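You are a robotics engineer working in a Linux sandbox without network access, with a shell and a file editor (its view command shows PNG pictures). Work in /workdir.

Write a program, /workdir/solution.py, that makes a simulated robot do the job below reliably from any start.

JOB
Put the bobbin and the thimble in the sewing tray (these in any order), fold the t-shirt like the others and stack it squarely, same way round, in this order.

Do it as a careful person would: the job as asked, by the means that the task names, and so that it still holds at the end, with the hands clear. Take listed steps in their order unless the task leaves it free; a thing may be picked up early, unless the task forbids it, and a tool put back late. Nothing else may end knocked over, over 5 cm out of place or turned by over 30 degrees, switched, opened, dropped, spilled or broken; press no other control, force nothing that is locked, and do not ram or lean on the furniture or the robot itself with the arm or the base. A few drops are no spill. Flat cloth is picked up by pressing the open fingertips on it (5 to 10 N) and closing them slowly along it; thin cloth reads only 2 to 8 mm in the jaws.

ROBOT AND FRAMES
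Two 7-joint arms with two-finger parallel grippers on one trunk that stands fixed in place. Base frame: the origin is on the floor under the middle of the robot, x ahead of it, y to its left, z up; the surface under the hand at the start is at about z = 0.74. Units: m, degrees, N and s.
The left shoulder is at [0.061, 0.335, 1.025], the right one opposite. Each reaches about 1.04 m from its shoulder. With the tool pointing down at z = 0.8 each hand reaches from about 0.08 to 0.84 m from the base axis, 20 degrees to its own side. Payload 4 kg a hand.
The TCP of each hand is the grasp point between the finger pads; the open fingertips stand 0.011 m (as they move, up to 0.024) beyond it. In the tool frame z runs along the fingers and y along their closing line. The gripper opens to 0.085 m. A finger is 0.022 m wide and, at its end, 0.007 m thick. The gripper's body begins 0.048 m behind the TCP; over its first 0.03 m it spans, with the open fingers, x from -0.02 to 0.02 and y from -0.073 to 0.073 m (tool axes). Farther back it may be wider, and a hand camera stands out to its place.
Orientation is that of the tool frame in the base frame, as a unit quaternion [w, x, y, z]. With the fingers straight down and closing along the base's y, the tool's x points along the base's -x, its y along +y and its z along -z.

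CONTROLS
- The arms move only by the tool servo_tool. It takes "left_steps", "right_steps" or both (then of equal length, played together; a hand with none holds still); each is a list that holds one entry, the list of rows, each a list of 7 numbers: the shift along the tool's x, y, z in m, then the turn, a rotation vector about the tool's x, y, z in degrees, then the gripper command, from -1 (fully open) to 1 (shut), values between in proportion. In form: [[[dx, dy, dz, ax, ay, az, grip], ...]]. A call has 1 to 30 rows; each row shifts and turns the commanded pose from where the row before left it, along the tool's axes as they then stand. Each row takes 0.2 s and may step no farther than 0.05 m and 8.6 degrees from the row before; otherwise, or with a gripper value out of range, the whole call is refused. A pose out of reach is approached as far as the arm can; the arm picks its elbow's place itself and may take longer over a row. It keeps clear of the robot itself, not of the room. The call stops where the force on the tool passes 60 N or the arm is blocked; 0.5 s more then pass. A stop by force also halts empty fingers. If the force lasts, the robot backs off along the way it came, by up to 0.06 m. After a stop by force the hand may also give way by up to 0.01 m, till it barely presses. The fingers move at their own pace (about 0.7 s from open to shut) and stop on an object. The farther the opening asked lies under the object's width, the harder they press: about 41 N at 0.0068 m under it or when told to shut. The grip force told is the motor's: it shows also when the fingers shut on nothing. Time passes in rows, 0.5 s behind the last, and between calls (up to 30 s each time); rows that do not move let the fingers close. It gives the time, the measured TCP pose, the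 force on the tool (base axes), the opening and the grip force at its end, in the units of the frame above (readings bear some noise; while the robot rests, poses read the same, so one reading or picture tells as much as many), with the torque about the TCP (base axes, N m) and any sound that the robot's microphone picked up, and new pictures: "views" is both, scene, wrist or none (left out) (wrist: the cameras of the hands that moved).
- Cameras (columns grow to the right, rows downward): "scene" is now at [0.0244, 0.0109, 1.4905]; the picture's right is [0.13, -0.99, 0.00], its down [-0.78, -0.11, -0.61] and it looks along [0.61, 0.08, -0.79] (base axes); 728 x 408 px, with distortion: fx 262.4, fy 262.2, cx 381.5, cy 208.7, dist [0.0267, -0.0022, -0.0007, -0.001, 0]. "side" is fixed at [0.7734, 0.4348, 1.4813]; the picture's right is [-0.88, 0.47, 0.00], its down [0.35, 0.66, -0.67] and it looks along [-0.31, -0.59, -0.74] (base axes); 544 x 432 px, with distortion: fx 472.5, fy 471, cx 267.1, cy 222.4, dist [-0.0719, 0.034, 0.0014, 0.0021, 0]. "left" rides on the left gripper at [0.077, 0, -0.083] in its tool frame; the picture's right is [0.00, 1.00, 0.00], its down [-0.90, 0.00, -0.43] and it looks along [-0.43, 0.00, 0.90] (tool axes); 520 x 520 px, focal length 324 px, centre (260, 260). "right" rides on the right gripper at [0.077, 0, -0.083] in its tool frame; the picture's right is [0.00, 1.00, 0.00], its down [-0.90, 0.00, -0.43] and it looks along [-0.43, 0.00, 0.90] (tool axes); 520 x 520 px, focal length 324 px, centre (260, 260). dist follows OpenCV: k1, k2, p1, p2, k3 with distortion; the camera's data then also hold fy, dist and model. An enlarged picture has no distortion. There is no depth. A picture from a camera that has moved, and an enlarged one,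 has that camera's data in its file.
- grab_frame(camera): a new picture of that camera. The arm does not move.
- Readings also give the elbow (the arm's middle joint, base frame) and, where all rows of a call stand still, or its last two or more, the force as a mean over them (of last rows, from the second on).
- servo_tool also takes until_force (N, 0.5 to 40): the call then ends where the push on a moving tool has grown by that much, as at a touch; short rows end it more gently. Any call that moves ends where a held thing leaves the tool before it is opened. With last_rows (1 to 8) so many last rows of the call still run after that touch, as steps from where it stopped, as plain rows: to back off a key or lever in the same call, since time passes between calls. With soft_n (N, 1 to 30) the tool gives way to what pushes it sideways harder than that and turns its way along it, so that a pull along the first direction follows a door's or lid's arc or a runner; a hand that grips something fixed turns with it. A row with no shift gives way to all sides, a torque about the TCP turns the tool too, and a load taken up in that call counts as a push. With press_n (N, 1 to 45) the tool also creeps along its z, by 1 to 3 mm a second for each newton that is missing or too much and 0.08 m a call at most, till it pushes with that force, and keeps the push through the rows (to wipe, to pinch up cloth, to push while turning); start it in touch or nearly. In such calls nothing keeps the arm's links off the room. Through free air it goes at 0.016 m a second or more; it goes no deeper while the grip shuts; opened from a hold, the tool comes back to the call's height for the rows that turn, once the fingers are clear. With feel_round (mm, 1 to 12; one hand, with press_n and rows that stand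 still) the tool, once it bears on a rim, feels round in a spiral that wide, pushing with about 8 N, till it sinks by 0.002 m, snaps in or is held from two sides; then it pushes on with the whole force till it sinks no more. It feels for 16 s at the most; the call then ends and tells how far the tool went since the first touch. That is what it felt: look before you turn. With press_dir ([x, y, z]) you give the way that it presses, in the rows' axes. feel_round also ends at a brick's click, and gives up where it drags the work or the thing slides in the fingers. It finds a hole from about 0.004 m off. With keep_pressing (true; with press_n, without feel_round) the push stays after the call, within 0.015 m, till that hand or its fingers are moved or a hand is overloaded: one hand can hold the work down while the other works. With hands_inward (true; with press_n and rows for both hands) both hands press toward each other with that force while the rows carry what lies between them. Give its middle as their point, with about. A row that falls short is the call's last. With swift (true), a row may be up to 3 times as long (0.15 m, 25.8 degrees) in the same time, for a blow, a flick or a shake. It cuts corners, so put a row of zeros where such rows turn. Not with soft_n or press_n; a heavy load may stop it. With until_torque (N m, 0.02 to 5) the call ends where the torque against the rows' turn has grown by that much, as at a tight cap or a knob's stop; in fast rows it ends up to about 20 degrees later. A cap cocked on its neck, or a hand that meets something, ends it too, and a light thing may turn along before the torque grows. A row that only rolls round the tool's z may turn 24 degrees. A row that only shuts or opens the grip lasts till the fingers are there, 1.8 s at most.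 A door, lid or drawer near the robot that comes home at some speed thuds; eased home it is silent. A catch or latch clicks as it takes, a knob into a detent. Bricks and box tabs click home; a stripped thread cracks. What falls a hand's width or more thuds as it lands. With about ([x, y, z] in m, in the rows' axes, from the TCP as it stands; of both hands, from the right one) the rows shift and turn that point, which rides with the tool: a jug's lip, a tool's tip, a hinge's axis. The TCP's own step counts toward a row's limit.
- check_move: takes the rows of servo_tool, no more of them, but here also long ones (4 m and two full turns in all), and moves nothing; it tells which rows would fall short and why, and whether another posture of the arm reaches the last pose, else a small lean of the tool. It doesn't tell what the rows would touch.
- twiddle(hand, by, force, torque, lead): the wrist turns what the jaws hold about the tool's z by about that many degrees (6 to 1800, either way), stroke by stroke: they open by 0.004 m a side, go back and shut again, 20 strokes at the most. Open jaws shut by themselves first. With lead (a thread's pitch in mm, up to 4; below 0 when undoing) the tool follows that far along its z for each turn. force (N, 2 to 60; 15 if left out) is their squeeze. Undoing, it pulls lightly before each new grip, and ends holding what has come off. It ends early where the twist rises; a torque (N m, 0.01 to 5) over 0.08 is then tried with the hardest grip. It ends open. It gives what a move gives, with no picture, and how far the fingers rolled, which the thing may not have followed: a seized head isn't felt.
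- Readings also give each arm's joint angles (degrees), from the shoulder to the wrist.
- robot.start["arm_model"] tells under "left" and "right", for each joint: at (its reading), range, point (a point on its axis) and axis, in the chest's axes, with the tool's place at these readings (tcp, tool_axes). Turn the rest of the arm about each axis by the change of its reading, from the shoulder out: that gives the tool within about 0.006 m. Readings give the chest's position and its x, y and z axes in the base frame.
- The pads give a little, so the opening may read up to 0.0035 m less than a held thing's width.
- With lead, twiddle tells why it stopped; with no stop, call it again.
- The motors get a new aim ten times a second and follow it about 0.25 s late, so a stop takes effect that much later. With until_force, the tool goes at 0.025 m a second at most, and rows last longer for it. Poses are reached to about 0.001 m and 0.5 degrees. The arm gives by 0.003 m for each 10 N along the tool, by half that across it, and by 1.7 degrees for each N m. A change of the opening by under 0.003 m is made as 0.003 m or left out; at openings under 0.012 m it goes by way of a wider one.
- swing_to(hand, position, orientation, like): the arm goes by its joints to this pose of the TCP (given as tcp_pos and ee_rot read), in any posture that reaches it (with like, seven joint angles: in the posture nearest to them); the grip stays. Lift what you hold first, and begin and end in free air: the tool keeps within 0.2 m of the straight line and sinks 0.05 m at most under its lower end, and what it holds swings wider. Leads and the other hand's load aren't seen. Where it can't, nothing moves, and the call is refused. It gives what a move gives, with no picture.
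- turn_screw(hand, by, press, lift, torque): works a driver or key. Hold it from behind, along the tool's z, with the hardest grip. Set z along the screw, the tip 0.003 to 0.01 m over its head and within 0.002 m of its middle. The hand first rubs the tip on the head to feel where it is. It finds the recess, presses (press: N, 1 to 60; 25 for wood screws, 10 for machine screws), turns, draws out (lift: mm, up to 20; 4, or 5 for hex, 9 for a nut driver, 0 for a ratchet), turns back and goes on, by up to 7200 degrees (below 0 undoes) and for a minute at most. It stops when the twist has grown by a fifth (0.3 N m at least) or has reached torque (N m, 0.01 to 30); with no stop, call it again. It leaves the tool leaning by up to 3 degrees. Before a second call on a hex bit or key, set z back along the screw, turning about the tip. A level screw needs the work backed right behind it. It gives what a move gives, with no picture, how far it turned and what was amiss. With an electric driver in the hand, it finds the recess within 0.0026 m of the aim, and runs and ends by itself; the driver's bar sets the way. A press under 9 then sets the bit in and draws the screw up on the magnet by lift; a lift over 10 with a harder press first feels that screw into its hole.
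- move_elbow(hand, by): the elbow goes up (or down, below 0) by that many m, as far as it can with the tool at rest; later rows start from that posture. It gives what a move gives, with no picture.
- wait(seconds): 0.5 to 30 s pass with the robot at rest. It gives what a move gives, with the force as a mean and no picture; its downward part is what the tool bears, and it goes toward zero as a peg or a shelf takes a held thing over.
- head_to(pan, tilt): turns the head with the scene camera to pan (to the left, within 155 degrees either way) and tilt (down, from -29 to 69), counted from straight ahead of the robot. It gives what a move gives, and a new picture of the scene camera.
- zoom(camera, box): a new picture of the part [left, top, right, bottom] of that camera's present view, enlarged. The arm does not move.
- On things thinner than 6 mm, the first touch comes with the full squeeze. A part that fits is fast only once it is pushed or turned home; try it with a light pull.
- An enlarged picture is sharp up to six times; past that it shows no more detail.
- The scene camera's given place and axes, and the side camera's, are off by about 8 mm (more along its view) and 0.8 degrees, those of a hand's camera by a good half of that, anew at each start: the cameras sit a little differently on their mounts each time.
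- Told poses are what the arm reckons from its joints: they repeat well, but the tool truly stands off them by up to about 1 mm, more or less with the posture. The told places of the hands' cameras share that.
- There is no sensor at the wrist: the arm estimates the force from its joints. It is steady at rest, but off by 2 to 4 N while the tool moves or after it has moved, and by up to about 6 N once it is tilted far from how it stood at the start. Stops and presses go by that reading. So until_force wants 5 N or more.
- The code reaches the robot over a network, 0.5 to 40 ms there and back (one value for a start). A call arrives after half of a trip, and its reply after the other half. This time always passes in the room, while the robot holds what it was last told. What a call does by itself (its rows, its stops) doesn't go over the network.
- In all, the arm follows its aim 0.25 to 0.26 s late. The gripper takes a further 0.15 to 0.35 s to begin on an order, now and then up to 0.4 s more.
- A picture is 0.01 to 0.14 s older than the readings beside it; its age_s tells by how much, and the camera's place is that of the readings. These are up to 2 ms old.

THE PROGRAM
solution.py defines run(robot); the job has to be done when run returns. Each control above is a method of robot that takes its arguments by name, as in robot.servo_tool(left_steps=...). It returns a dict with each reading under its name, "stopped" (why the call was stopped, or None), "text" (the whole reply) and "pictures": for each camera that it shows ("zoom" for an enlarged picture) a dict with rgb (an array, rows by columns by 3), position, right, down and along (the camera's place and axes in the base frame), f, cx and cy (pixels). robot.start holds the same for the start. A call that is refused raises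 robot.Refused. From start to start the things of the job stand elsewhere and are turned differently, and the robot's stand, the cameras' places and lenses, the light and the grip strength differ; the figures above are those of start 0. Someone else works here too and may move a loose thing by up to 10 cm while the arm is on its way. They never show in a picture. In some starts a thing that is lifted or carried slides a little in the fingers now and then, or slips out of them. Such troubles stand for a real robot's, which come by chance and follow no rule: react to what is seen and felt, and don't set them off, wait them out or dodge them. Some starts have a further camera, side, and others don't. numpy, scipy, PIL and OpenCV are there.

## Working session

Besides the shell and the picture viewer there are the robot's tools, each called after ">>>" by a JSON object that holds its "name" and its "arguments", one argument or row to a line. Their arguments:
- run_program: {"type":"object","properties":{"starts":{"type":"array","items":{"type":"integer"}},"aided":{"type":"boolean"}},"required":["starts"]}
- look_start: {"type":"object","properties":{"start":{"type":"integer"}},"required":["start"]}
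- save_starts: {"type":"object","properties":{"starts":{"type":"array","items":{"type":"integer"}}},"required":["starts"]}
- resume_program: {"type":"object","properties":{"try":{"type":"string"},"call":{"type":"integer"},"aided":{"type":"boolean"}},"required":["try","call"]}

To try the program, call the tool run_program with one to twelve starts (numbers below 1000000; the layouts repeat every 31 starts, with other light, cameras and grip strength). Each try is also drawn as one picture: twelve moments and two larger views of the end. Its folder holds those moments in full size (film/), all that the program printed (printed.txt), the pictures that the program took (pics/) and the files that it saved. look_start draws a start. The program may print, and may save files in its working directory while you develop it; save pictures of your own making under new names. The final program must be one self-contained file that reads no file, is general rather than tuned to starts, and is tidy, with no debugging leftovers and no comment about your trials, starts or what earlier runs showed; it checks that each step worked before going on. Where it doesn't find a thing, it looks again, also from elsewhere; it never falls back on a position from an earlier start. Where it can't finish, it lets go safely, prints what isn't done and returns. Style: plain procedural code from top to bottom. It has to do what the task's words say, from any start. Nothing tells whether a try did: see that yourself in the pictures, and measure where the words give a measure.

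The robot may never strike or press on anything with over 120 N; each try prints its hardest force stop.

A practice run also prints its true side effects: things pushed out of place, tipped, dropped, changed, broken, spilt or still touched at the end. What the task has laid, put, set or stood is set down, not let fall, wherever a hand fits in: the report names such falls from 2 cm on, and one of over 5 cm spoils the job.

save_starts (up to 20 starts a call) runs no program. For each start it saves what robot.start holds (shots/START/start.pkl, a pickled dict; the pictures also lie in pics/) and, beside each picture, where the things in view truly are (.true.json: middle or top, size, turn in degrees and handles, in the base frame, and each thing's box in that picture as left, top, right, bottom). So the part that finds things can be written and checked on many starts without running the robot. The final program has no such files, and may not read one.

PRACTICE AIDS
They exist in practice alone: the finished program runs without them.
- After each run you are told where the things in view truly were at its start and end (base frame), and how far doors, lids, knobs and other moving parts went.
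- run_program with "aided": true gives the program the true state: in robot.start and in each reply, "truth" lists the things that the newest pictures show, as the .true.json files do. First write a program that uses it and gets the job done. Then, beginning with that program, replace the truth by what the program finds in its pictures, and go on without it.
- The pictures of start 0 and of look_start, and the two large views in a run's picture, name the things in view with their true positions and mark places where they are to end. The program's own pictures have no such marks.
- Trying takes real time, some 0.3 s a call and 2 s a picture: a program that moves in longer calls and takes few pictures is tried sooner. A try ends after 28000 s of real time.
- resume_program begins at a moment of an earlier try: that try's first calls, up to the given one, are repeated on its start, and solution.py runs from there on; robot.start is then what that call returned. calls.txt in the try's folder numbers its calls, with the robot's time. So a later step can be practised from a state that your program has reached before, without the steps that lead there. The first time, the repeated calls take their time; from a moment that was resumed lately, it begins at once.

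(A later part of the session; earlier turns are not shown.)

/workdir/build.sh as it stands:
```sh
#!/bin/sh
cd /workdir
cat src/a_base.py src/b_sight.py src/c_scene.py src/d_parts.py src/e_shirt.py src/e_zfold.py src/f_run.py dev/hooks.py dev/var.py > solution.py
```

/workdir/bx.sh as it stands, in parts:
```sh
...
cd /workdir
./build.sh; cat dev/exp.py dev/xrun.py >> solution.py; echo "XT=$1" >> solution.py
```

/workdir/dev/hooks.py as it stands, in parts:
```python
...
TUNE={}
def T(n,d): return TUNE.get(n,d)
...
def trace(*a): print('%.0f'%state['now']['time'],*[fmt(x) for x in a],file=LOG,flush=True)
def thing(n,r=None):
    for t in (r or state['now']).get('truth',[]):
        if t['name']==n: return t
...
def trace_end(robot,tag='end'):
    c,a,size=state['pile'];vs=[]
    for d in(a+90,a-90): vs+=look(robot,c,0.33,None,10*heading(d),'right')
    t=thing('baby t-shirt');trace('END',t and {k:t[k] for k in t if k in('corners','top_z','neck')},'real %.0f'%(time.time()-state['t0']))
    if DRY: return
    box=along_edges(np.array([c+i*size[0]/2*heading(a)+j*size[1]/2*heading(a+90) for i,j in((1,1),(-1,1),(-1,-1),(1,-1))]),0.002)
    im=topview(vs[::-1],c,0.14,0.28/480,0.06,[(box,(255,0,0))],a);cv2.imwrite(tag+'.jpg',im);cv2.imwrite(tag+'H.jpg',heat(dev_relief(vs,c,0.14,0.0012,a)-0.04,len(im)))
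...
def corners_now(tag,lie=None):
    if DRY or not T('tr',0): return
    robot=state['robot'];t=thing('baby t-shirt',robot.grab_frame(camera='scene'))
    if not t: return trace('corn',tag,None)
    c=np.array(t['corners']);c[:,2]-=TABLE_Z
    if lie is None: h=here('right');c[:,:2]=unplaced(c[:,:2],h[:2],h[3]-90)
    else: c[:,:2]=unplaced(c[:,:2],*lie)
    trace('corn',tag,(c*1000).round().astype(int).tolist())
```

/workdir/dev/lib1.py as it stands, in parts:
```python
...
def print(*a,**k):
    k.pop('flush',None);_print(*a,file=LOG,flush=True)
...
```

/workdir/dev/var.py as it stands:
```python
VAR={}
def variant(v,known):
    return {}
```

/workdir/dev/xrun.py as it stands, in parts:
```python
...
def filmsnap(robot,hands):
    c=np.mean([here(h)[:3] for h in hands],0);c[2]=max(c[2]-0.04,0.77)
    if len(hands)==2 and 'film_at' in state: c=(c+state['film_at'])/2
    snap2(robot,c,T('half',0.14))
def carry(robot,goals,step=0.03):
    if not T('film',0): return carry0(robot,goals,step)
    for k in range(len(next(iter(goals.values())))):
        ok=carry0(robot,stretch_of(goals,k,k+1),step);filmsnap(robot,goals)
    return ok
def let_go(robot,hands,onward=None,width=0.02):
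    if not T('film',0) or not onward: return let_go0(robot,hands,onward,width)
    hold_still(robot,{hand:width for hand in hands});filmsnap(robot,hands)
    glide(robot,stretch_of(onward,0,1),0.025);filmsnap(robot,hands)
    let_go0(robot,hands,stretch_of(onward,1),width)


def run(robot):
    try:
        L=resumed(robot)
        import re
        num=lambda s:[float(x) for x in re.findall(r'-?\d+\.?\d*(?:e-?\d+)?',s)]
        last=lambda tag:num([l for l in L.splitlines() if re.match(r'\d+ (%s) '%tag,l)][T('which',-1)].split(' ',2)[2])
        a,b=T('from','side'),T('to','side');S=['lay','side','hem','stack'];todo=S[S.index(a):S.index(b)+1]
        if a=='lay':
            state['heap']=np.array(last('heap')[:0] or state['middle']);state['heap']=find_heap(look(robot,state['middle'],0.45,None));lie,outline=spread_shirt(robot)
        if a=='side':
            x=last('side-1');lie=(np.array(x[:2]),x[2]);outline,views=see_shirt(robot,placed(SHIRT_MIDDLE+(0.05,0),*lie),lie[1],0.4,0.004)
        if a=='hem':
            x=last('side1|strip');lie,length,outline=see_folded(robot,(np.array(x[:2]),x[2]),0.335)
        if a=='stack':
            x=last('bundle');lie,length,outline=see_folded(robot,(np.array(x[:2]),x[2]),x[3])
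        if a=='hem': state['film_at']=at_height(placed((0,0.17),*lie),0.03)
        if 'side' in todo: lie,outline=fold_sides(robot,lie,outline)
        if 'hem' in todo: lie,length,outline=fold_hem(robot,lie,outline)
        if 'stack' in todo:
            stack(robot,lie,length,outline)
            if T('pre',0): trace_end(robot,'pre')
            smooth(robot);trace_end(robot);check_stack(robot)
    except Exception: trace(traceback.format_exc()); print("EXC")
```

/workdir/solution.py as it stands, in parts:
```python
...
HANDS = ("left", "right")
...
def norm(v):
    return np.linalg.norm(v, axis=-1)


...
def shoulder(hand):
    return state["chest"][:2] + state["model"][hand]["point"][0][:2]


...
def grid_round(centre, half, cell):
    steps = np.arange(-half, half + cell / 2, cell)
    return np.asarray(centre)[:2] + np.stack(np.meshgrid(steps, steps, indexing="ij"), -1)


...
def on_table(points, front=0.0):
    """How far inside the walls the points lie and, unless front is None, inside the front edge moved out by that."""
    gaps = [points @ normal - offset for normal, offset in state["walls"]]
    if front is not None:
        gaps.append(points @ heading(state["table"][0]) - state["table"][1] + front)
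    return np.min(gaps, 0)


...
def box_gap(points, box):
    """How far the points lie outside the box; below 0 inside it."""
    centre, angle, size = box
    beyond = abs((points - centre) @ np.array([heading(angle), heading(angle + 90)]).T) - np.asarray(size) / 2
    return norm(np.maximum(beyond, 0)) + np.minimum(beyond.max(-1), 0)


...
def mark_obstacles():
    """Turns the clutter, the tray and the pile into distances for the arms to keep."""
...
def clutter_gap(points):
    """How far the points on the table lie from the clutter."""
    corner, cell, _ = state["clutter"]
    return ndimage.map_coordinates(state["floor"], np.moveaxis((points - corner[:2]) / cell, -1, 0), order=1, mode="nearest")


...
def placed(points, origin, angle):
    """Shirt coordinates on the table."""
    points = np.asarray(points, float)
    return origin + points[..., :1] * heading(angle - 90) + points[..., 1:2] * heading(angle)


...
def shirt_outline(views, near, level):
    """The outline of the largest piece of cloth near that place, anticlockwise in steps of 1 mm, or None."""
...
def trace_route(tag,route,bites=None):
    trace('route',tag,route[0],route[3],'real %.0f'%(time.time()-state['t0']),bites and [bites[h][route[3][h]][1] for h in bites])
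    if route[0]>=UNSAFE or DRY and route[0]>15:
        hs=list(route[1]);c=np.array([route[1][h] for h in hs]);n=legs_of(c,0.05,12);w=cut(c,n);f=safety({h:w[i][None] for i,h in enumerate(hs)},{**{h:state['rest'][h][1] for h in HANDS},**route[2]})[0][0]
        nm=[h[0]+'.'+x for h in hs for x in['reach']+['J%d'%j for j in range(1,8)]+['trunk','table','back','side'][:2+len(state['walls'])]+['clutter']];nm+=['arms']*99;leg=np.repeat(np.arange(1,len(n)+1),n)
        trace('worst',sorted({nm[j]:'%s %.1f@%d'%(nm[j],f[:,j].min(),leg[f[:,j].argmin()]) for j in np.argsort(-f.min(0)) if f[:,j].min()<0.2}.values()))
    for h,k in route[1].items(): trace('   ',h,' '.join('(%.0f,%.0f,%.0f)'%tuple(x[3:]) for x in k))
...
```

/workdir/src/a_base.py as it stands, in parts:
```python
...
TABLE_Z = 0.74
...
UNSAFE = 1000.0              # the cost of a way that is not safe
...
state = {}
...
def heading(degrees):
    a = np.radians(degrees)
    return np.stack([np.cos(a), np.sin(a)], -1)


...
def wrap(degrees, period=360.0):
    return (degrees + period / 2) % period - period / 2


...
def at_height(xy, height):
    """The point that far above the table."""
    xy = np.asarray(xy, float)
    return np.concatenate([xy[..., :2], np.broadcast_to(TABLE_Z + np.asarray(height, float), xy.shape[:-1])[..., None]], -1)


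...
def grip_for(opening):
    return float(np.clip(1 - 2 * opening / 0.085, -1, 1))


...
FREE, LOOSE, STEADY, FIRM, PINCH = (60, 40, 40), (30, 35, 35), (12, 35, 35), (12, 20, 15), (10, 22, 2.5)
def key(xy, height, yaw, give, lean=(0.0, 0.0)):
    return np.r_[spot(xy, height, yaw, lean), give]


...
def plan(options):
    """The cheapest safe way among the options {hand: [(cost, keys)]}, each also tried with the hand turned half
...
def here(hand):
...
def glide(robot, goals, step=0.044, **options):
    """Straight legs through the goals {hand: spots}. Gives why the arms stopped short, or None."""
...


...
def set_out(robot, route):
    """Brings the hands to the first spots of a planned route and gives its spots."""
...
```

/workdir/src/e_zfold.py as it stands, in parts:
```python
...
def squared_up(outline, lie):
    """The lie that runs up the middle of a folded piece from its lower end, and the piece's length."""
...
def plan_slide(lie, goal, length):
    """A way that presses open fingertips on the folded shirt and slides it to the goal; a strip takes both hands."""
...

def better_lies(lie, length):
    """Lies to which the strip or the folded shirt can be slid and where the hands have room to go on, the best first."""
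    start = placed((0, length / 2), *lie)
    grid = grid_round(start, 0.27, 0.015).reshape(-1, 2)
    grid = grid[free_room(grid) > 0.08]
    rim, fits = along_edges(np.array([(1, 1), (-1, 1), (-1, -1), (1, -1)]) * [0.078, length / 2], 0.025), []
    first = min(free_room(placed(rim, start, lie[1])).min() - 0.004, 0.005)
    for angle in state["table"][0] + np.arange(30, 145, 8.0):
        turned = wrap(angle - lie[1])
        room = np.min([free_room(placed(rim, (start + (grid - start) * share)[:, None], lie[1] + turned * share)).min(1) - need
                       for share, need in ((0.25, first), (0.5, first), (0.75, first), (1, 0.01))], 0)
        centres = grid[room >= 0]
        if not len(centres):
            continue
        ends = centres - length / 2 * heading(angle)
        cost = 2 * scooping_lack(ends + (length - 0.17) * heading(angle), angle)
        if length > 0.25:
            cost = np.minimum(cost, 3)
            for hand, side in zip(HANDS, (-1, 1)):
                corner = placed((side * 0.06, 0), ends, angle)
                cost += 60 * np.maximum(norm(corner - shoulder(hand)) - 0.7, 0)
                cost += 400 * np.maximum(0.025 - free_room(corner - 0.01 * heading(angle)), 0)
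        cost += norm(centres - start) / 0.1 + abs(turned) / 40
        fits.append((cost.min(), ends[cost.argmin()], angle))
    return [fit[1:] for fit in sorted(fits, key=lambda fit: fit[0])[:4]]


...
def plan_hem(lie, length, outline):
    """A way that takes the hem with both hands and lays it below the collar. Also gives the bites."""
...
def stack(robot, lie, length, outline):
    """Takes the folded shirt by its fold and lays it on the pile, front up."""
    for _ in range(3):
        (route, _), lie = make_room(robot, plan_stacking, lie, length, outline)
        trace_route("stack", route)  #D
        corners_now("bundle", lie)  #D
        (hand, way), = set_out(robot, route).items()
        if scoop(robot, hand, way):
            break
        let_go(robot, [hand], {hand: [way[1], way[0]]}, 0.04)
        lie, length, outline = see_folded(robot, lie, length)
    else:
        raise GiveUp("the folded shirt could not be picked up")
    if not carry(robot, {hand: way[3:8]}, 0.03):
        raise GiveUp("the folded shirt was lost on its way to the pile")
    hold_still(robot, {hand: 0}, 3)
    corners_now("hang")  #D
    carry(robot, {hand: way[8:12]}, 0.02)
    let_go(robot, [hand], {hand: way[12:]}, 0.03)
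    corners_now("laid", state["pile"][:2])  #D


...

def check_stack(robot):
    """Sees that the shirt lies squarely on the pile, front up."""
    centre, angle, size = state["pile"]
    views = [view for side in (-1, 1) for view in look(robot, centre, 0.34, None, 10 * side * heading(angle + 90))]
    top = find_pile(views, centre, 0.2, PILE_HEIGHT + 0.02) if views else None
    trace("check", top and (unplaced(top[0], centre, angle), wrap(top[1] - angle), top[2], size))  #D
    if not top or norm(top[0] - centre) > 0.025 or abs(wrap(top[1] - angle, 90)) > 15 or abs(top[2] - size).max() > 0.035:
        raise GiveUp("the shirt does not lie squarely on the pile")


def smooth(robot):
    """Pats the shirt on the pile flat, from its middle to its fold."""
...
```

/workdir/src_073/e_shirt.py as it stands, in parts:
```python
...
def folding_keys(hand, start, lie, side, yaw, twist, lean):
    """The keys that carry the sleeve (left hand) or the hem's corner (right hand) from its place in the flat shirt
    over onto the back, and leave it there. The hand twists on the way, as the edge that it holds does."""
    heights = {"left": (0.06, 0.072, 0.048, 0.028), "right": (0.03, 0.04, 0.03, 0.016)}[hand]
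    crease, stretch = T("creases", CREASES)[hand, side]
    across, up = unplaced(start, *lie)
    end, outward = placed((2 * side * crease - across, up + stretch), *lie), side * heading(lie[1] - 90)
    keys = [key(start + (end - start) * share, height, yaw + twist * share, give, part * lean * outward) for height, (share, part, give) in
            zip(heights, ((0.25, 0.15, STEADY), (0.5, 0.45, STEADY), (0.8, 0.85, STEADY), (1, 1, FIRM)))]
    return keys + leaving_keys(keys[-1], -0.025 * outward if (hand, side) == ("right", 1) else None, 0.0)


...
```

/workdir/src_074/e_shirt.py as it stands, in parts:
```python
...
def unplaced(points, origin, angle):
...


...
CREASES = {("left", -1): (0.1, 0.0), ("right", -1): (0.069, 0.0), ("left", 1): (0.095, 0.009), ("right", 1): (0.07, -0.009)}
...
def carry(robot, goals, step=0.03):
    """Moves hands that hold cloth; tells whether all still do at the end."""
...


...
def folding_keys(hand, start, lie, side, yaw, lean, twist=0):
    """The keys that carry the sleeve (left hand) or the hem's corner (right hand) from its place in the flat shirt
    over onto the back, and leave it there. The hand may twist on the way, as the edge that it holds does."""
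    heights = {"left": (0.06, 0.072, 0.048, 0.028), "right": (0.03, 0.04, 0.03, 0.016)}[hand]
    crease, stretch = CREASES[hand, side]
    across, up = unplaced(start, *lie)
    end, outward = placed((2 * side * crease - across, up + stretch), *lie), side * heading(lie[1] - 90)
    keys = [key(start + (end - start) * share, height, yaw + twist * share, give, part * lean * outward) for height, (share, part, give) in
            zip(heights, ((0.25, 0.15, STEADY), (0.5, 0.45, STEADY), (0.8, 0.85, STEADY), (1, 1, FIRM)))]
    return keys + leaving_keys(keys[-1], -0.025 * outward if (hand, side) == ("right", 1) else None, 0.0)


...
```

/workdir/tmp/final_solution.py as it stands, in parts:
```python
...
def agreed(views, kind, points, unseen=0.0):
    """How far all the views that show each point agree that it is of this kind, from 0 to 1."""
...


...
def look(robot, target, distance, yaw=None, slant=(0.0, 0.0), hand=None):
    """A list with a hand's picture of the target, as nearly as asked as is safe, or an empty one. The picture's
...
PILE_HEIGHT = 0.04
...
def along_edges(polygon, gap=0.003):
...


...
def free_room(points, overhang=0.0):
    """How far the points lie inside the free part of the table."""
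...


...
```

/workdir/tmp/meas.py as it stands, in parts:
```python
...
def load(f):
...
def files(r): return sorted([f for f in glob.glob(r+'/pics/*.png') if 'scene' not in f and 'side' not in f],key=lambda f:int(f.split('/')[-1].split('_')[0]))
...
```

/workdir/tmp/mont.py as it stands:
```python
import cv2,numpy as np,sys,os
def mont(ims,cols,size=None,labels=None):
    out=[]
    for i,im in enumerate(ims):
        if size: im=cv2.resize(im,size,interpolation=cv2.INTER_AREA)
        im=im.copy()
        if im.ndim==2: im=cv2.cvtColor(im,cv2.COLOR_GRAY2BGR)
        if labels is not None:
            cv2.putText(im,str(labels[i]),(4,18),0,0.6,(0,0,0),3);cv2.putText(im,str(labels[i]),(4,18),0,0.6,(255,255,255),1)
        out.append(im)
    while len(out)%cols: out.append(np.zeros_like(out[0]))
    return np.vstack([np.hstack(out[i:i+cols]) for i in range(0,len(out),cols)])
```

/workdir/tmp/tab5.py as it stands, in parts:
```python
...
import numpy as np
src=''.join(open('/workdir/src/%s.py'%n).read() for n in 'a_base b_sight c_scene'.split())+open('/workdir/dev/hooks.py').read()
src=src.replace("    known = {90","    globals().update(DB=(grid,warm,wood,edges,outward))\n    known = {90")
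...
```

```bash
cd /workdir; python3 - <<'EOF'
def sub(f,a,b):
    s=open(f).read()
    assert s.count(a)==1,(f,a,s.count(a))
    open(f,'w').write(s.replace(a,b))
sub('dev/hooks.py',"c=np.array(t['corners']);c[:,2]-=TABLE_Z","c=np.array(t['own_corners'][:2]);c[:,2]-=TABLE_Z")
sub('dev/hooks.py',"h=here('right');c[:,:2]=unplaced(c[:,:2],h[:2],h[3]-90)","h=here('right');c[:,:2]=unplaced(c[:,:2],h[:2],state['pile'][1]+180);c[:,2]-=h[2]-TABLE_Z")
sub('dev/hooks.py',"if k in('corners','top_z','neck')","if k in('top_z',)")
sub('dev/xrun.py',"filmsnap(robot,goals)\n","filmsnap(robot,goals) if T('film',0)==1 else corners_now('k')\n")
sub('dev/xrun.py',"if not T('film',0) or not onward","if T('film',0)!=1 or not onward")
sub('dev/xrun.py',"            smooth(robot);","            if T('nopat',0): return\n            smooth(robot);")
Z='src/e_zfold.py'
sub(Z,'''    carry(robot, {hand: way[8:12]}, 0.02)
''','''    if T("tr", 0): carry(robot, {hand: way[8:9]}, 0.02); corners_now("touch", state["pile"][:2]); way[8] = (way[8] + way[9]) / 2  #D
    carry(robot, {hand: way[8:12]}, 0.02)
''')
sub('src/e_shirt.py','CREASES[hand, side]','T("creases", CREASES)[hand, side]')
EOF
sed -n '/^def stack/,/^def follow_pile/p' src/e_zfold.py; sh bx.sh "{'run':'075','from':'hem','to':'hem'}"; sed -n '/def trace_route/,/def trace_side/p' dev/hooks.py; cat tmp/dry.py | head -70
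```

```text
def stack(robot, lie, length, outline):
    """Takes the folded shirt by its fold and lays it on the pile, front up."""
    for _ in range(3):
        (route, _), lie = make_room(robot, plan_stacking, lie, length, outline)
        trace_route("stack", route)  #D
        corners_now("bundle", lie)  #D
        (hand, way), = set_out(robot, route).items()
        if scoop(robot, hand, way):
            break
        let_go(robot, [hand], {hand: [way[1], way[0]]}, 0.04)
        lie, length, outline = see_folded(robot, lie, length)
    else:
        raise GiveUp("the folded shirt could not be picked up")
    if not carry(robot, {hand: way[3:8]}, 0.03):
        raise GiveUp("the folded shirt was lost on its way to the pile")
    hold_still(robot, {hand: 0}, 3)
    corners_now("hang")  #D
    if T("tr", 0): carry(robot, {hand: way[8:9]}, 0.02); corners_now("touch", state["pile"][:2]); way[8] = (way[8] + way[9]) / 2  #D
    carry(robot, {hand: way[8:12]}, 0.02)
    let_go(robot, [hand], {hand: way[12:]}, 0.03)
    corners_now("laid", state["pile"][:2])  #D


def follow_pile(robot):
def trace_route(tag,route,bites=None):
    trace('route',tag,route[0],route[3],'real %.0f'%(time.time()-state['t0']),bites and [bites[h][route[3][h]][1] for h in bites])
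    if route[0]>=UNSAFE or DRY and route[0]>15:
        hs=list(route[1]);c=np.array([route[1][h] for h in hs]);n=legs_of(c,0.05,12);w=cut(c,n);f=safety({h:w[i][None] for i,h in enumerate(hs)},{**{h:state['rest'][h][1] for h in HANDS},**route[2]})[0][0]
        nm=[h[0]+'.'+x for h in hs for x in['reach']+['J%d'%j for j in range(1,8)]+['trunk','table','back','side'][:2+len(state['walls'])]+['clutter']];nm+=['arms']*99;leg=np.repeat(np.arange(1,len(n)+1),n)
        trace('worst',sorted({nm[j]:'%s %.1f@%d'%(nm[j],f[:,j].min(),leg[f[:,j].argmin()]) for j in np.argsort(-f.min(0)) if f[:,j].min()<0.2}.values()))
    for h,k in route[1].items(): trace('   ',h,' '.join('(%.0f,%.0f,%.0f)'%tuple(x[3:]) for x in k))
def trace_side(tag,lie):
import sys,os,pickle,copy,json,glob
os.environ['DRY']='1'
exec(compile(open('/workdir/solution.py').read(),'/workdir/solution.py','exec'))
sys.path.insert(0,'/workdir/tmp')
import kin
OVER=eval(os.environ.get('TUNE','{}'))
def variant(v,k): return OVER
W={}
class Fake:
    class Refused(Exception): pass
    def __init__(s,n):
        s.start=kin.load(n);s.start.setdefault('stopped',None);s.r={k:v for k,v in s.start.items()}
    def set(s,h,q):
        _,_,p,R=chain(h,q);x,y,z,w=Rotation.from_matrix(R).as_quat()
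        s.r=dict(s.r);s.r[h+'_joint angles']=q.round(1).tolist();s.r[h+'_tcp_pos']=p;s.r[h+'_ee_rot']=[w,x,y,z]
        lo,hi=state['model'][h]['range'].T
        if (q<lo).any() or (q>hi).any(): print('   LIMIT',h,q.round())
        g=arms_gap(*[np.array(s.r[k+'_joint angles']) for k in HANDS]).min()
        if g<-0.004: print('   ARMSGAP %.3f'%g)
    def swing_to(s,hand,position,orientation,like): s.set(hand,np.array(like));s.r['time']+=2;return s.r
    def grab_frame(s,camera): return s.r
    def wait(s,seconds): return s.r
    def servo_tool(s,**k):
        for h in HANDS:
            if h+'_steps' not in k: continue
            p,R=pose(h);P=[];A=[]
            for row in k[h+'_steps'][0]:
                row=np.array(row)
                if norm(row[:3])>0.05 or norm(row[3:6])>8.6: raise s.Refused(str(row))
                p=p+R@row[:3];R=R@turn(np.radians(row[3:6]));P.append(p);A.append(R)
            q=follow(h,joints_of(h),np.array(P+P[-1:])[None],np.array(A+A[-1:])[None])[0,-1]
            if norm(chain(h,q)[2]-p)>0.004: print('   SHORT',h,norm(chain(h,q)[2]-p))
            W[h]=q;s.r[h+'_opening']=max(W.get('hold',0.011),(1-row[6])*0.0425)
        for h in HANDS:
            if h+'_steps' in k: s.r[h+'_joint angles']=W[h].tolist()
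        for h in HANDS:
            if h+'_steps' in k: s.set(h,W[h])
        s.r['time']+=0.5+0.2*len(P);s.r['stopped']=None
        return s.r
real={k:globals()[k] for k in('view_of','find_table','find_pile','find_tray','pick_and_place','plan_laying','fold_side','look','fold_hem','slide')}
def view_of(reply,camera): return {'camera':camera}
def calibrate(v): pass
def find_work(v): return (W['pile'][0]+W['heap'][0])/2
def find_table(v):
    a,f,wy=W['table'];state['table']=(a,f);state['walls']=[(-heading(a),-(f+0.65)),(heading(a+90),wy)]
def find_tray(v,n,w): return W['tray']
def find_pile(v,n,w,h=0): return W['pile']
def map_clutter(v):
    a,f,wy=W['table'];g=grid_round(state['middle'],0.8,0.01);h=np.zeros(g.shape[:2]);L=lambda x,y:(f+x)*heading(a)+(wy+y)*heading(a+90)
    h[box_gap(g,(L(0.21,0.78),a,(0.224,0.085)))<0.008]=0.08;h[box_gap(g,(L(0.53,0.95),a,(0.22,0.45)))<0.008]=0.16
    state['heights']=g,h;mark_obstacles()
def find_part(v,name,near,within): return W[name]
def awkwardness(v,p,r): return {y:0 for y in range(0,180,15)}
def pick_and_place(robot,name,place,slot,views):
    W['hold']=2*PARTS[name][2];r=real['pick_and_place'](robot,name,place,slot,views);W[name]=r;W['hold']=0.011;return r
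def look(robot,target,*a,**k):
    r=real['look'](robot,target,*a,**k)
    if not r: print('   NOLOOK',target,a,k)
    return r
HEAP=np.array([(0.465,-0.233),(0.505,-0.272),(0.623,-0.224),(0.645,-0.17),(0.62,-0.10),(0.57,-0.08),(0.511,-0.072),(0.493,-0.205)])
def ccw(p):
    p=along_edges(np.array(p),0.001);return ndimage.gaussian_filter1d(p if cv2.contourArea(p.astype(np.float32),oriented=True)>0 else p[::-1],1.2,axis=0,mode='wrap')
def shirt_outline(v,near,level,on_pile=False): return ccw(W['shape'])
def seen_closer(v,o,c): return o,c
real['lay_out']=lay_out
def plan_laying(bites,lie): W['lie']=lie;return real['plan_laying'](bites,lie)
def lay_out(*a):
    real['lay_out'](*a);p=W['poly']=SHIRT.copy();p[:,0]=np.maximum(p[:,0],-0.08);W['shape']=placed(p,*W['lie'])
def fold_side(robot,lie,outline):
    side=1;r=real['fold_side'](robot,lie,outline);p=W['poly'];p[:,0]=side*np.minimum(side*p[:,0],0.08);W['shape']=placed(p,*W['lie']);return r
```

```bash
cd /workdir; sed -i '/corners_now("touch"/d' src/e_zfold.py; ./build.sh; cat > tmp/off.py <<'EOF'
import sys,os,pickle
os.environ['DRY']='1'
exec(compile(open('/workdir/solution.py').read(),'/workdir/solution.py','exec'))
sys.path.insert(0,'/workdir/tmp')
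import meas
def setup(d):
    state.update(pickle.load(open(d+'/state.pkl','rb'))[0]);state['now']={'time':0};state['t0']=time.time();mark_obstacles()
def views_of(fs):
    meas.S.state.update(mount=state['mount'],casts=state['casts']);return [meas.load(f) for f in fs]
def draw(items,name='/workdir/tmp/a.png',c=None,r=0.5):
    c=state['middle'] if c is None else c;g=grid_round(c,r,r/300)[::-1,::-1]
    im=np.zeros(g.shape[:2]+(3,),np.uint8);im[on_table(g)>0]=(90,130,170);im[clutter_gap(g)<0]=(60,60,60);im[box_gap(g,state['tray'])<0]=(200,50,0);im[box_gap(g,state['pile'])<0]=(0,200,200)
    for h in HANDS:
        for d in (0.7,0.8,0.9): im[abs(norm(g-shoulder(h))-d)<0.001]=(255,255,255) if h=='left' else (128,255,128)
    for pts,col in items:
        for q in np.atleast_2d(pts): cv2.circle(im,(int((r-(q[1]-c[1]))/r*300),int((r-(q[0]-c[0]))/r*300)),1,col,-1)
    cv2.imwrite(name,im);return im
EOF
cat > tmp/o785.py <<'EOF'
exec(open('/workdir/tmp/off.py').read())
setup('/workdir/runs/075_start785')
vs=views_of(meas.files('/workdir/runs/074_start785')[-2:])
outline=shirt_outline(vs,np.array([0.5,-0.39]),0.006);lie,length=squared_up(outline,(np.array([0.578,-0.519]),123.0));print(lie,length,state['table'])
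r=plan_hem(lie,length,outline);trace_route('hem',r[0])
it=[(outline,(0,255,255))]
for g in better_lies(lie,length):
    o=placed(unplaced(outline,*lie),*g);r=plan_hem(g,length,o);print(g);trace_route('hem',r[0]);trace_route('slide',plan_slide(lie,g,length));it.append((o[::4],(0,0,255)))
draw(it)
EOF
python3 tmp/o785.py | grep -v "^0     "
```

```text
(array([ 0.586, -0.537]), np.float64(120.34641124157775)) 0.33223610686756555 (np.float64(0.2822147618843003), np.float64(0.35573612051680625))
0 route hem 1151 {'left': 1, 'right': 1} real 12 None
0 worst (l.J6 -0.1@2 l.reach -0.4@1)
```

View /workdir/tmp/a.png

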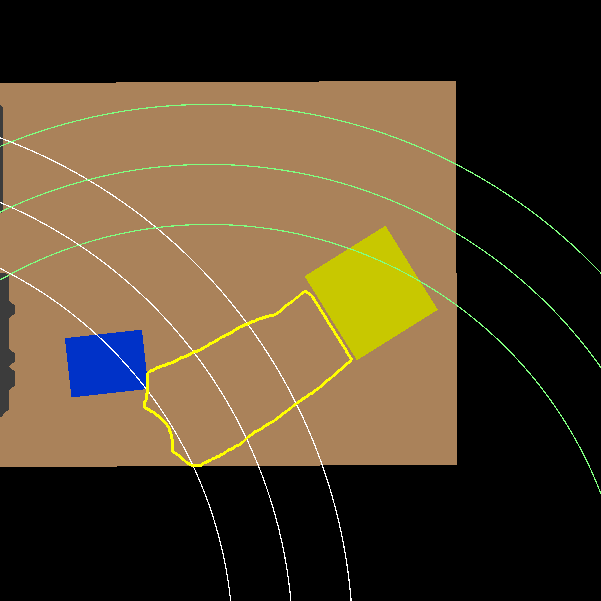

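```bash
cd /workdir; cat > tmp/o785.py <<'EOF'
exec(open('/workdir/tmp/off.py').read())
setup('/workdir/runs/075_start785')
vs=views_of(meas.files('/workdir/runs/074_start785')[-2:])
outline=shirt_outline(vs,np.array([0.5,-0.39]),0.006);lie,length=squared_up(outline,(np.array([0.578,-0.519]),123.0))
start=placed((0,length/2),*lie);rim=unplaced(outline[::12],start,lie[1])
grid=grid_round(start,0.27,0.015).reshape(-1,2);grid=grid[free_room(grid)>0.08]
first=min(free_room(placed(rim,start,lie[1])).min()-0.004,0.005);print(first)
it=[(outline,(0,255,255))]
for first in (first,-0.012):
  for angle in np.arange(30,200,8.0):
    turned=wrap(angle-lie[1])
    room=np.min([free_room(placed(rim,(start+(grid-start)*share)[:,None],lie[1]+turned*share)).min(1)-need for share,need in((0.25,first),(0.5,first),(0.75,first),(1,0.01))],0)
    c=grid[room>=0]
    if len(c):
        e=c-length/2*heading(angle);d=norm(e-shoulder('left'));print(first,angle,len(c),e[d.argmin()],d.min());it.append((placed(rim,c[d.argmin()],angle),(0,0,255)))
draw(it)
EOF
python3 tmp/o785.py; python3 tmp/meas.py 061 727 300 1 2>&1 | tail -1; ls runs/061_start727; cut -c1-250 runs/061_start727/log.txt | head -30
```

```text
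-0.004260828136066316
-0.004260828136066316 78.0 1 [ 0.437 -0.571] 0.9766252795781959
-0.004260828136066316 86.0 1 [ 0.445 -0.574] 0.9826881004769015
-0.004260828136066316 158.0 1 [ 0.701 -0.426] 0.9906127664532781
-0.004260828136066316 166.0 1 [ 0.708 -0.404] 0.9786276510309132
-0.004260828136066316 182.0 2 [ 0.728 -0.328] 0.9370576705334617
-0.004260828136066316 190.0 7 [ 0.725 -0.29 ] 0.908983019209176
-0.004260828136066316 198.0 5 [ 0.735 -0.267] 0.9008172664231061
-0.012 30.0 5 [ 0.403 -0.462] 0.8624923214903062
-0.012 38.0 5 [ 0.416 -0.481] 0.8852831565550049
-0.012 46.0 3 [ 0.416 -0.513] 0.9150814510917048
-0.012 54.0 1 [ 0.419 -0.543] 0.9437373801732974
-0.012 62.0 1 [ 0.424 -0.555] 0.9568658438273201
-0.012 78.0 2 [ 0.437 -0.571] 0.9766252795781959
-0.012 86.0 2 [ 0.445 -0.574] 0.9826881004769015
-0.012 158.0 1 [ 0.701 -0.426] 0.9906127664532781
-0.012 166.0 5 [ 0.708 -0.389] 0.9674335163707245
-0.012 174.0 10 [ 0.712 -0.351] 0.9424561939437511
-0.012 182.0 19 [ 0.713 -0.328] 0.9264324598527535
-0.012 190.0 30 [ 0.71 -0.29] 0.8980661608867513
-0.012 198.0 31 [ 0.705 -0.282] 0.8888432893345669
ValueError: need at least one array to concatenate
calls.txt
film
film.png
heapH_1.jpg
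heap_1.jpg
joints.txt
log.txt
map.jpg
pics
printed.txt
solution.py
state.pkl
0 TUNE {}
57 pile [0.784 0.281] 53 [0.166 0.162 0.166 0.162] [3.545 1.649 2.026 1.949] [-0.013 -0.009]
68 pile [0.784 0.28 ] 52 [0.164 0.158 0.164 0.158] [7.343 1.618 2.072 1.906] [-0.014 -0.008]
68 mount ([-0.5 -2.4  5.6  0.3  0.2  0.7] [ 0.1 -1.3 -5.2 -0.1 -0.1  0.3]) table (45.27 0.5055) (1.143 0.4973) tray ([0.475 0.375] 136.6 [0.126 0.098]) pile ([0.784 0.28 ] 52 [0.164 0.158]) rest ([  0.202   0.639   1.02  245.274   0.      0.   ] [   
68 part bobbin 0.527 [0.548 0.228]
68 part thimble 0.7775 [0.516 0.536]
83 part bobbin 0.5166 [0.549 0.232]
83 hover bobbin left [0.554 0.233] [0.553 0.23 ]
87 grip bobbin 0.0301 True
92 set [  0.493   0.356   0.753 136.567  -0.042  -0.106] stopped in row 8 (left hand): the force on the tool changed by as much as was asked; the commanded pose now lies on the row's line, as far along as the tool got
99 part bobbin 0.6628 [0.493 0.355]
99 tray [-0.001 -0.   ]
104 part thimble 0.6544 [0.514 0.535]
104 hover thimble left [0.515 0.534] [0.515 0.536]
108 grip thimble 0.0185 True
114 set [  0.455   0.393   0.749 136.418  -0.064  -0.468] stopped in row 8 (left hand): the force on the tool changed by as much as was asked; the commanded pose now lies on the row's line, as far along as the tool got
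121 part thimble 0.7636 [0.455 0.393]
121 tray [-0.001 -0.   ]
121 lies (9.82 [0.388 0.444] 90.27 -0.005 -0.0003418 0.08984)
133 heap (82.64 65.02 56.5 44.97 36.31 35.76) top None
133    relief [16. 42. 62. 68.]
133 route lay 1051 {'left': 0, 'right': 0} real 236 None
133 worst (l.clutter -1.6@13)
133     left (37,2,16) (35,7,5) (36,3,4) (36,2,4) (61,2,-1) (90,3,3) (90,17,11) (91,14,8) (91,3,2) (91,-1,2) (91,-3,3) (102,-11,3) (117,-2,-0) (127,-66,6) (135,-48,1) (135,-45,0) (135,-43,2)
133     right (-113,16,24) (-114,17,23) (-111,17,27) (-110,12,31) (-99,16,22) (-87,30,32) (-96,36,67) (-94,38,60) (-91,12,31) (-91,6,21) (-90,4,17) (-90,-2,20) (-90,-11,25) (-91,-21,33) (-93,-26,38) (-95,-25,41) (-102,-27,43)
133 route lay 1113 {'left': 0, 'right': 0} real 254 None
133 worst (l.clutter -3.4@12 r.reach -1.3@7)
133     left (212,0,-0) (212,-0,-0) (212,0,-0) (212,0,-0) (243,1,-0) (274,3,1) (272,12,16) (273,9,13) (275,-1,-1) (275,1,-1) (275,7,-0) (288,12,8) (299,-38,-9) (312,-50,3) (320,-46,-3) (320,-45,-4) (320,-41,-2)
133     right (-115,13,27) (-116,15,25) (-112,16,27) (-110,12,31) (-98,17,22) (-87,32,31) (-108,37,69) (-109,43,55) (-85,7,34) (-86,6,20) (-85,3,15) (-85,-2,18) (-85,-9,23) (-86,-20,31) (-89,-25,37) (-90,-24,39) (-93,-21,38)
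133 route lay 1248 {'left': 0, 'right': 0} real 273 None
```

View /workdir/runs/061_start727/map.jpg

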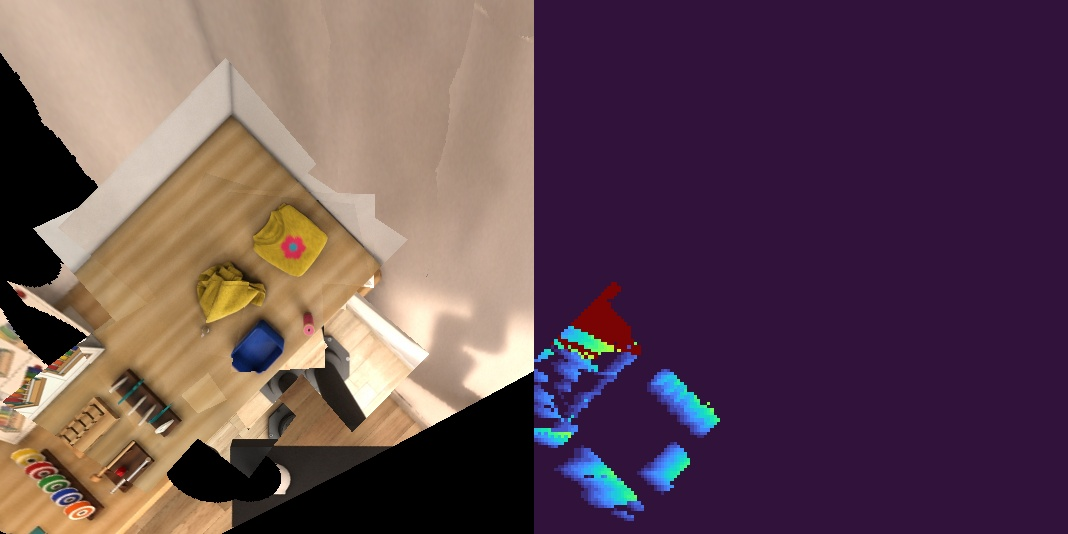

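```bash
cd /workdir; python3 - <<'EOF'
def sub(f,a,b):
    s=open(f).read()
    assert s.count(a)==1,(f,a,s.count(a))
    open(f,'w').write(s.replace(a,b))
Z='src/e_zfold.py'
sub(Z,'def better_lies(lie, length):','def better_lies(lie, length, outline):')
sub(Z,'better_lies(lie, length):\n            cost','better_lies(lie, length, outline):\n            cost')
sub(Z,'''    rim, fits = along_edges(np.array([(1, 1), (-1, 1), (-1, -1), (1, -1)]) * [0.078, length / 2], 0.025), []
    first = min(free_room(placed(rim, start, lie[1])).min() - 0.004, 0.005)
''','''    rim, fits = unplaced(outline[::15], start, lie[1]), []
    clear = min(free_room(outline).min() - 0.004, 0.005)
''')
sub(Z,'''        room = np.min([free_room(placed(rim, (start + (grid - start) * share)[:, None], lie[1] + turned * share)).min(1) - need
                       for share, need in ((0.25, first), (0.5, first), (0.75, first), (1, 0.01))], 0)
        centres = grid[room >= 0]
        if not len(centres):
            continue
        ends = centres - length / 2 * heading(angle)
''','''        rooms = [free_room(placed(rim, (start + (grid - start) * share)[:, None], lie[1] + turned * share)).min(1)
                 for share in (0.25, 0.5, 0.75, 1)]
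        brushing = np.maximum(clear - np.min(rooms, 0), 0)
        good = (brushing < 0.01) & (rooms[-1] > 0.01)
        if not good.any():
            continue
        centres = grid[good]
        ends = centres - length / 2 * heading(angle)
''')
sub(Z,'cost += norm(centres - start) / 0.1 + abs(turned) / 40','cost += norm(centres - start) / 0.1 + abs(turned) / 40 + 1000 * brushing[good]')
sub(Z,'''def check_stack(robot):
    """Sees that the shirt lies squarely on the pile, front up."""
    centre, angle, size = state["pile"]
    views = [view for side in (-1, 1) for view in look(robot, centre, 0.34, None, 10 * side * heading(angle + 90))]
    top''','''def look_at_stack(robot):
    centre, angle, _ = state["pile"]
    return [view for side in (-1, 1) for view in look(robot, centre, 0.34, None, 10 * side * heading(angle + 90))]


def tuck_in(robot, views):
    """Lifts what stands out beside the pile back onto it. Tells whether there was any such thing."""
    centre, angle, size = state["pile"]
    local = grid_round((0, 0), 0.14, 0.001)
    cloth = local[ndimage.binary_opening(agreed(views, "cloth", at_height(placed(local, centre, angle), PILE_HEIGHT)) > 0.5)]
    tucked = False
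    for side in (-1, 1):
        beyond = side * cloth[:, 0] - size[1] / 2
        trace("beyond", side, beyond.max())  #D
        if beyond.max(initial=0) < T("limit", 0.015):
            continue
        along = cloth[beyond > beyond.max() - 0.008, 1].mean()
        steps = ((beyond.max() + 0.022, 0.11, FIRM), (beyond.max() + 0.022, 0.025, PINCH), (0.02, 0.025, PINCH),
                 (0.018, 0.048, PINCH), (0.004, 0.05, PINCH), (0.008, 0.12, FIRM))
        keys = [key(placed((side * (size[1] / 2 + out), along), centre, angle), height, angle + 90, give) for out, height, give in steps]
        route = min((plan({hand: [(0, keys)]}) for hand in HANDS), key=lambda route: route[0])
        trace_route("tuck", route)  #D
        if route[0] < UNSAFE:
            (hand, way), = set_out(robot, route).items()
            state["grip"][hand] = grip_for(0.03)
            glide(robot, {hand: way[1:2]}, 0.02)
            glide(robot, {hand: way[2:]}, 0.01)
            tucked = True
    return tucked


def check_stack(robot):
    """Sees that the shirt lies squarely on the pile, front up."""
    centre, angle, size = state["pile"]
    views = look_at_stack(robot)
    if views and tuck_in(robot, views):
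        corners_now("tucked", state["pile"][:2]); trace_end(robot, "tucked")  #D
        views = look_at_stack(robot)
        T("limit", 0) or TUNE.update(limit=1); tuck_in(robot, views)  #D
    top''')
EOF
./build.sh; cat > tmp/o785.py <<'EOF'
exec(open('/workdir/tmp/off.py').read())
setup('/workdir/runs/075_start785')
vs=views_of(meas.files('/workdir/runs/074_start785')[-2:])
outline=shirt_outline(vs,np.array([0.5,-0.39]),0.006);lie,length=squared_up(outline,(np.array([0.578,-0.519]),123.0))
it=[(outline,(0,255,255))]
for g in better_lies(lie,length,outline):
    o=placed(unplaced(outline,*lie),*g);r=plan_hem(g,length,o);print(g);trace_route('hem',r[0]);trace_route('slide',plan_slide(lie,g,length));it.append((o[::4],(0,0,255)))
draw(it)
EOF
python3 tmp/o785.py | grep -v "^0     "
```

```text
(array([ 0.433, -0.462]), np.float64(30.2822147618843))
0 route hem 14.63 {'left': 0, 'right': 1} real 9 None
0 route slide 10.41 {'left': 1, 'right': 0} real 11 None
(array([ 0.431, -0.481]), np.float64(38.2822147618843))
0 route hem 11.93 {'left': 1, 'right': 0} real 16 None
0 route slide 7.736 {'left': 1, 'right': 0} real 18 None
(array([ 0.446, -0.574]), np.float64(86.2822147618843))
0 route hem 21.49 {'left': 1, 'right': 0} real 21 None
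0 worst ()
0 route slide 0.9514 {'left': 0, 'right': 0} real 23 None
(array([ 0.432, -0.514]), np.float64(46.2822147618843))
0 route hem 8.632 {'left': 0, 'right': 0} real 25 None
0 route slide 6.555 {'left': 1, 'right': 0} real 27 None
```

>>> {"name": "save_starts", "arguments": {
  "starts": [806,807,810,811,813,815,816,837,838,841,842,847]
}}

```text
shots/806: start.pkl, pics/000_scene.true.json, pics/000_right.true.json, pics/000_left.true.json, pics/000_side.true.json
shots/807: start.pkl, pics/000_scene.true.json, pics/000_right.true.json, pics/000_left.true.json, pics/000_side.true.json
shots/810: start.pkl, pics/000_scene.true.json, pics/000_right.true.json, pics/000_left.true.json, pics/000_side.true.json
shots/811: start.pkl, pics/000_scene.true.json, pics/000_right.true.json, pics/000_left.true.json, pics/000_side.true.json
shots/813: start.pkl, pics/000_scene.true.json, pics/000_right.true.json, pics/000_left.true.json, pics/000_side.true.json
shots/815: start.pkl, pics/000_scene.true.json, pics/000_right.true.json, pics/000_left.true.json, pics/000_side.true.json
shots/816: start.pkl, pics/000_scene.true.json, pics/000_right.true.json, pics/000_left.true.json, pics/000_side.true.json
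shots/837: start.pkl, pics/000_scene.true.json, pics/000_right.true.json, pics/000_left.true.json, pics/000_side.true.json
shots/838: start.pkl, pics/000_scene.true.json, pics/000_right.true.json, pics/000_left.true.json, pics/000_side.true.json
shots/841: start.pkl, pics/000_scene.true.json, pics/000_right.true.json, pics/000_left.true.json, pics/000_side.true.json
shots/842: start.pkl, pics/000_scene.true.json, pics/000_right.true.json, pics/000_left.true.json, pics/000_side.true.json
shots/847: start.pkl, pics/000_scene.true.json, pics/000_right.true.json, pics/000_left.true.json, pics/000_side.true.json
```

```bash
cd /workdir; python3 - <<'EOF'
import pickle
m={806:0,807:0,810:0,811:0,816:0,847:0,837:1,838:1,841:1,842:1,813:2,815:2}
V={pickle.load(open(f'shots/{s}/start.pkl','rb'))['pictures']['scene']['f']:v for s,v in m.items()};print(len(V))
open('dev/var.py','w').write('VAR=%r\n'%V+'''def variant(v,known):
    d={'tr':1,'limit':0.012}
    if known and v>0: d.update(creases={**CREASES,('right',-1):(0.06,0.0)},hin=0.018)
    if known and v>1: d['creases'][('right',1)]=(0.062,-0.009)
    return d
''')
EOF
./build.sh; sed -i 's/^def shirt_outline(v,near,level,on_pile=False)/def agreed(v,k,p,u=0): return (box_gap(p[...,:2],(W["pile"][0]+0.02*heading(W["pile"][1]-90),)+tuple(W["pile"][1:]))<0)*1.0\ndef shirt_outline(v,near,level)/' tmp/dry.py; python3 tmp/dry.py 4 2>&1 | tail -12 | cut -c1-200
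```

```text
12
214 carry None (0.011)
218 carry None (0.011)
222 pat 0 {'right': 0}
247 END real 91
252 beyond -1 -0.0205
252 beyond 1 0.0195
252 route tuck 1.787 {'right': 0} real 92 None
252     right (-113,-3,-16) (-113,-7,-16) (-112,-3,-8) (-112,-3,-8) (-112,-1,-2) (-112,-1,-4)
259 END real 92
265 beyond -1 -0.0205
265 beyond 1 0.0195
265 check ([0. 0.] 0 [0.178 0.163] [0.178 0.163])
```

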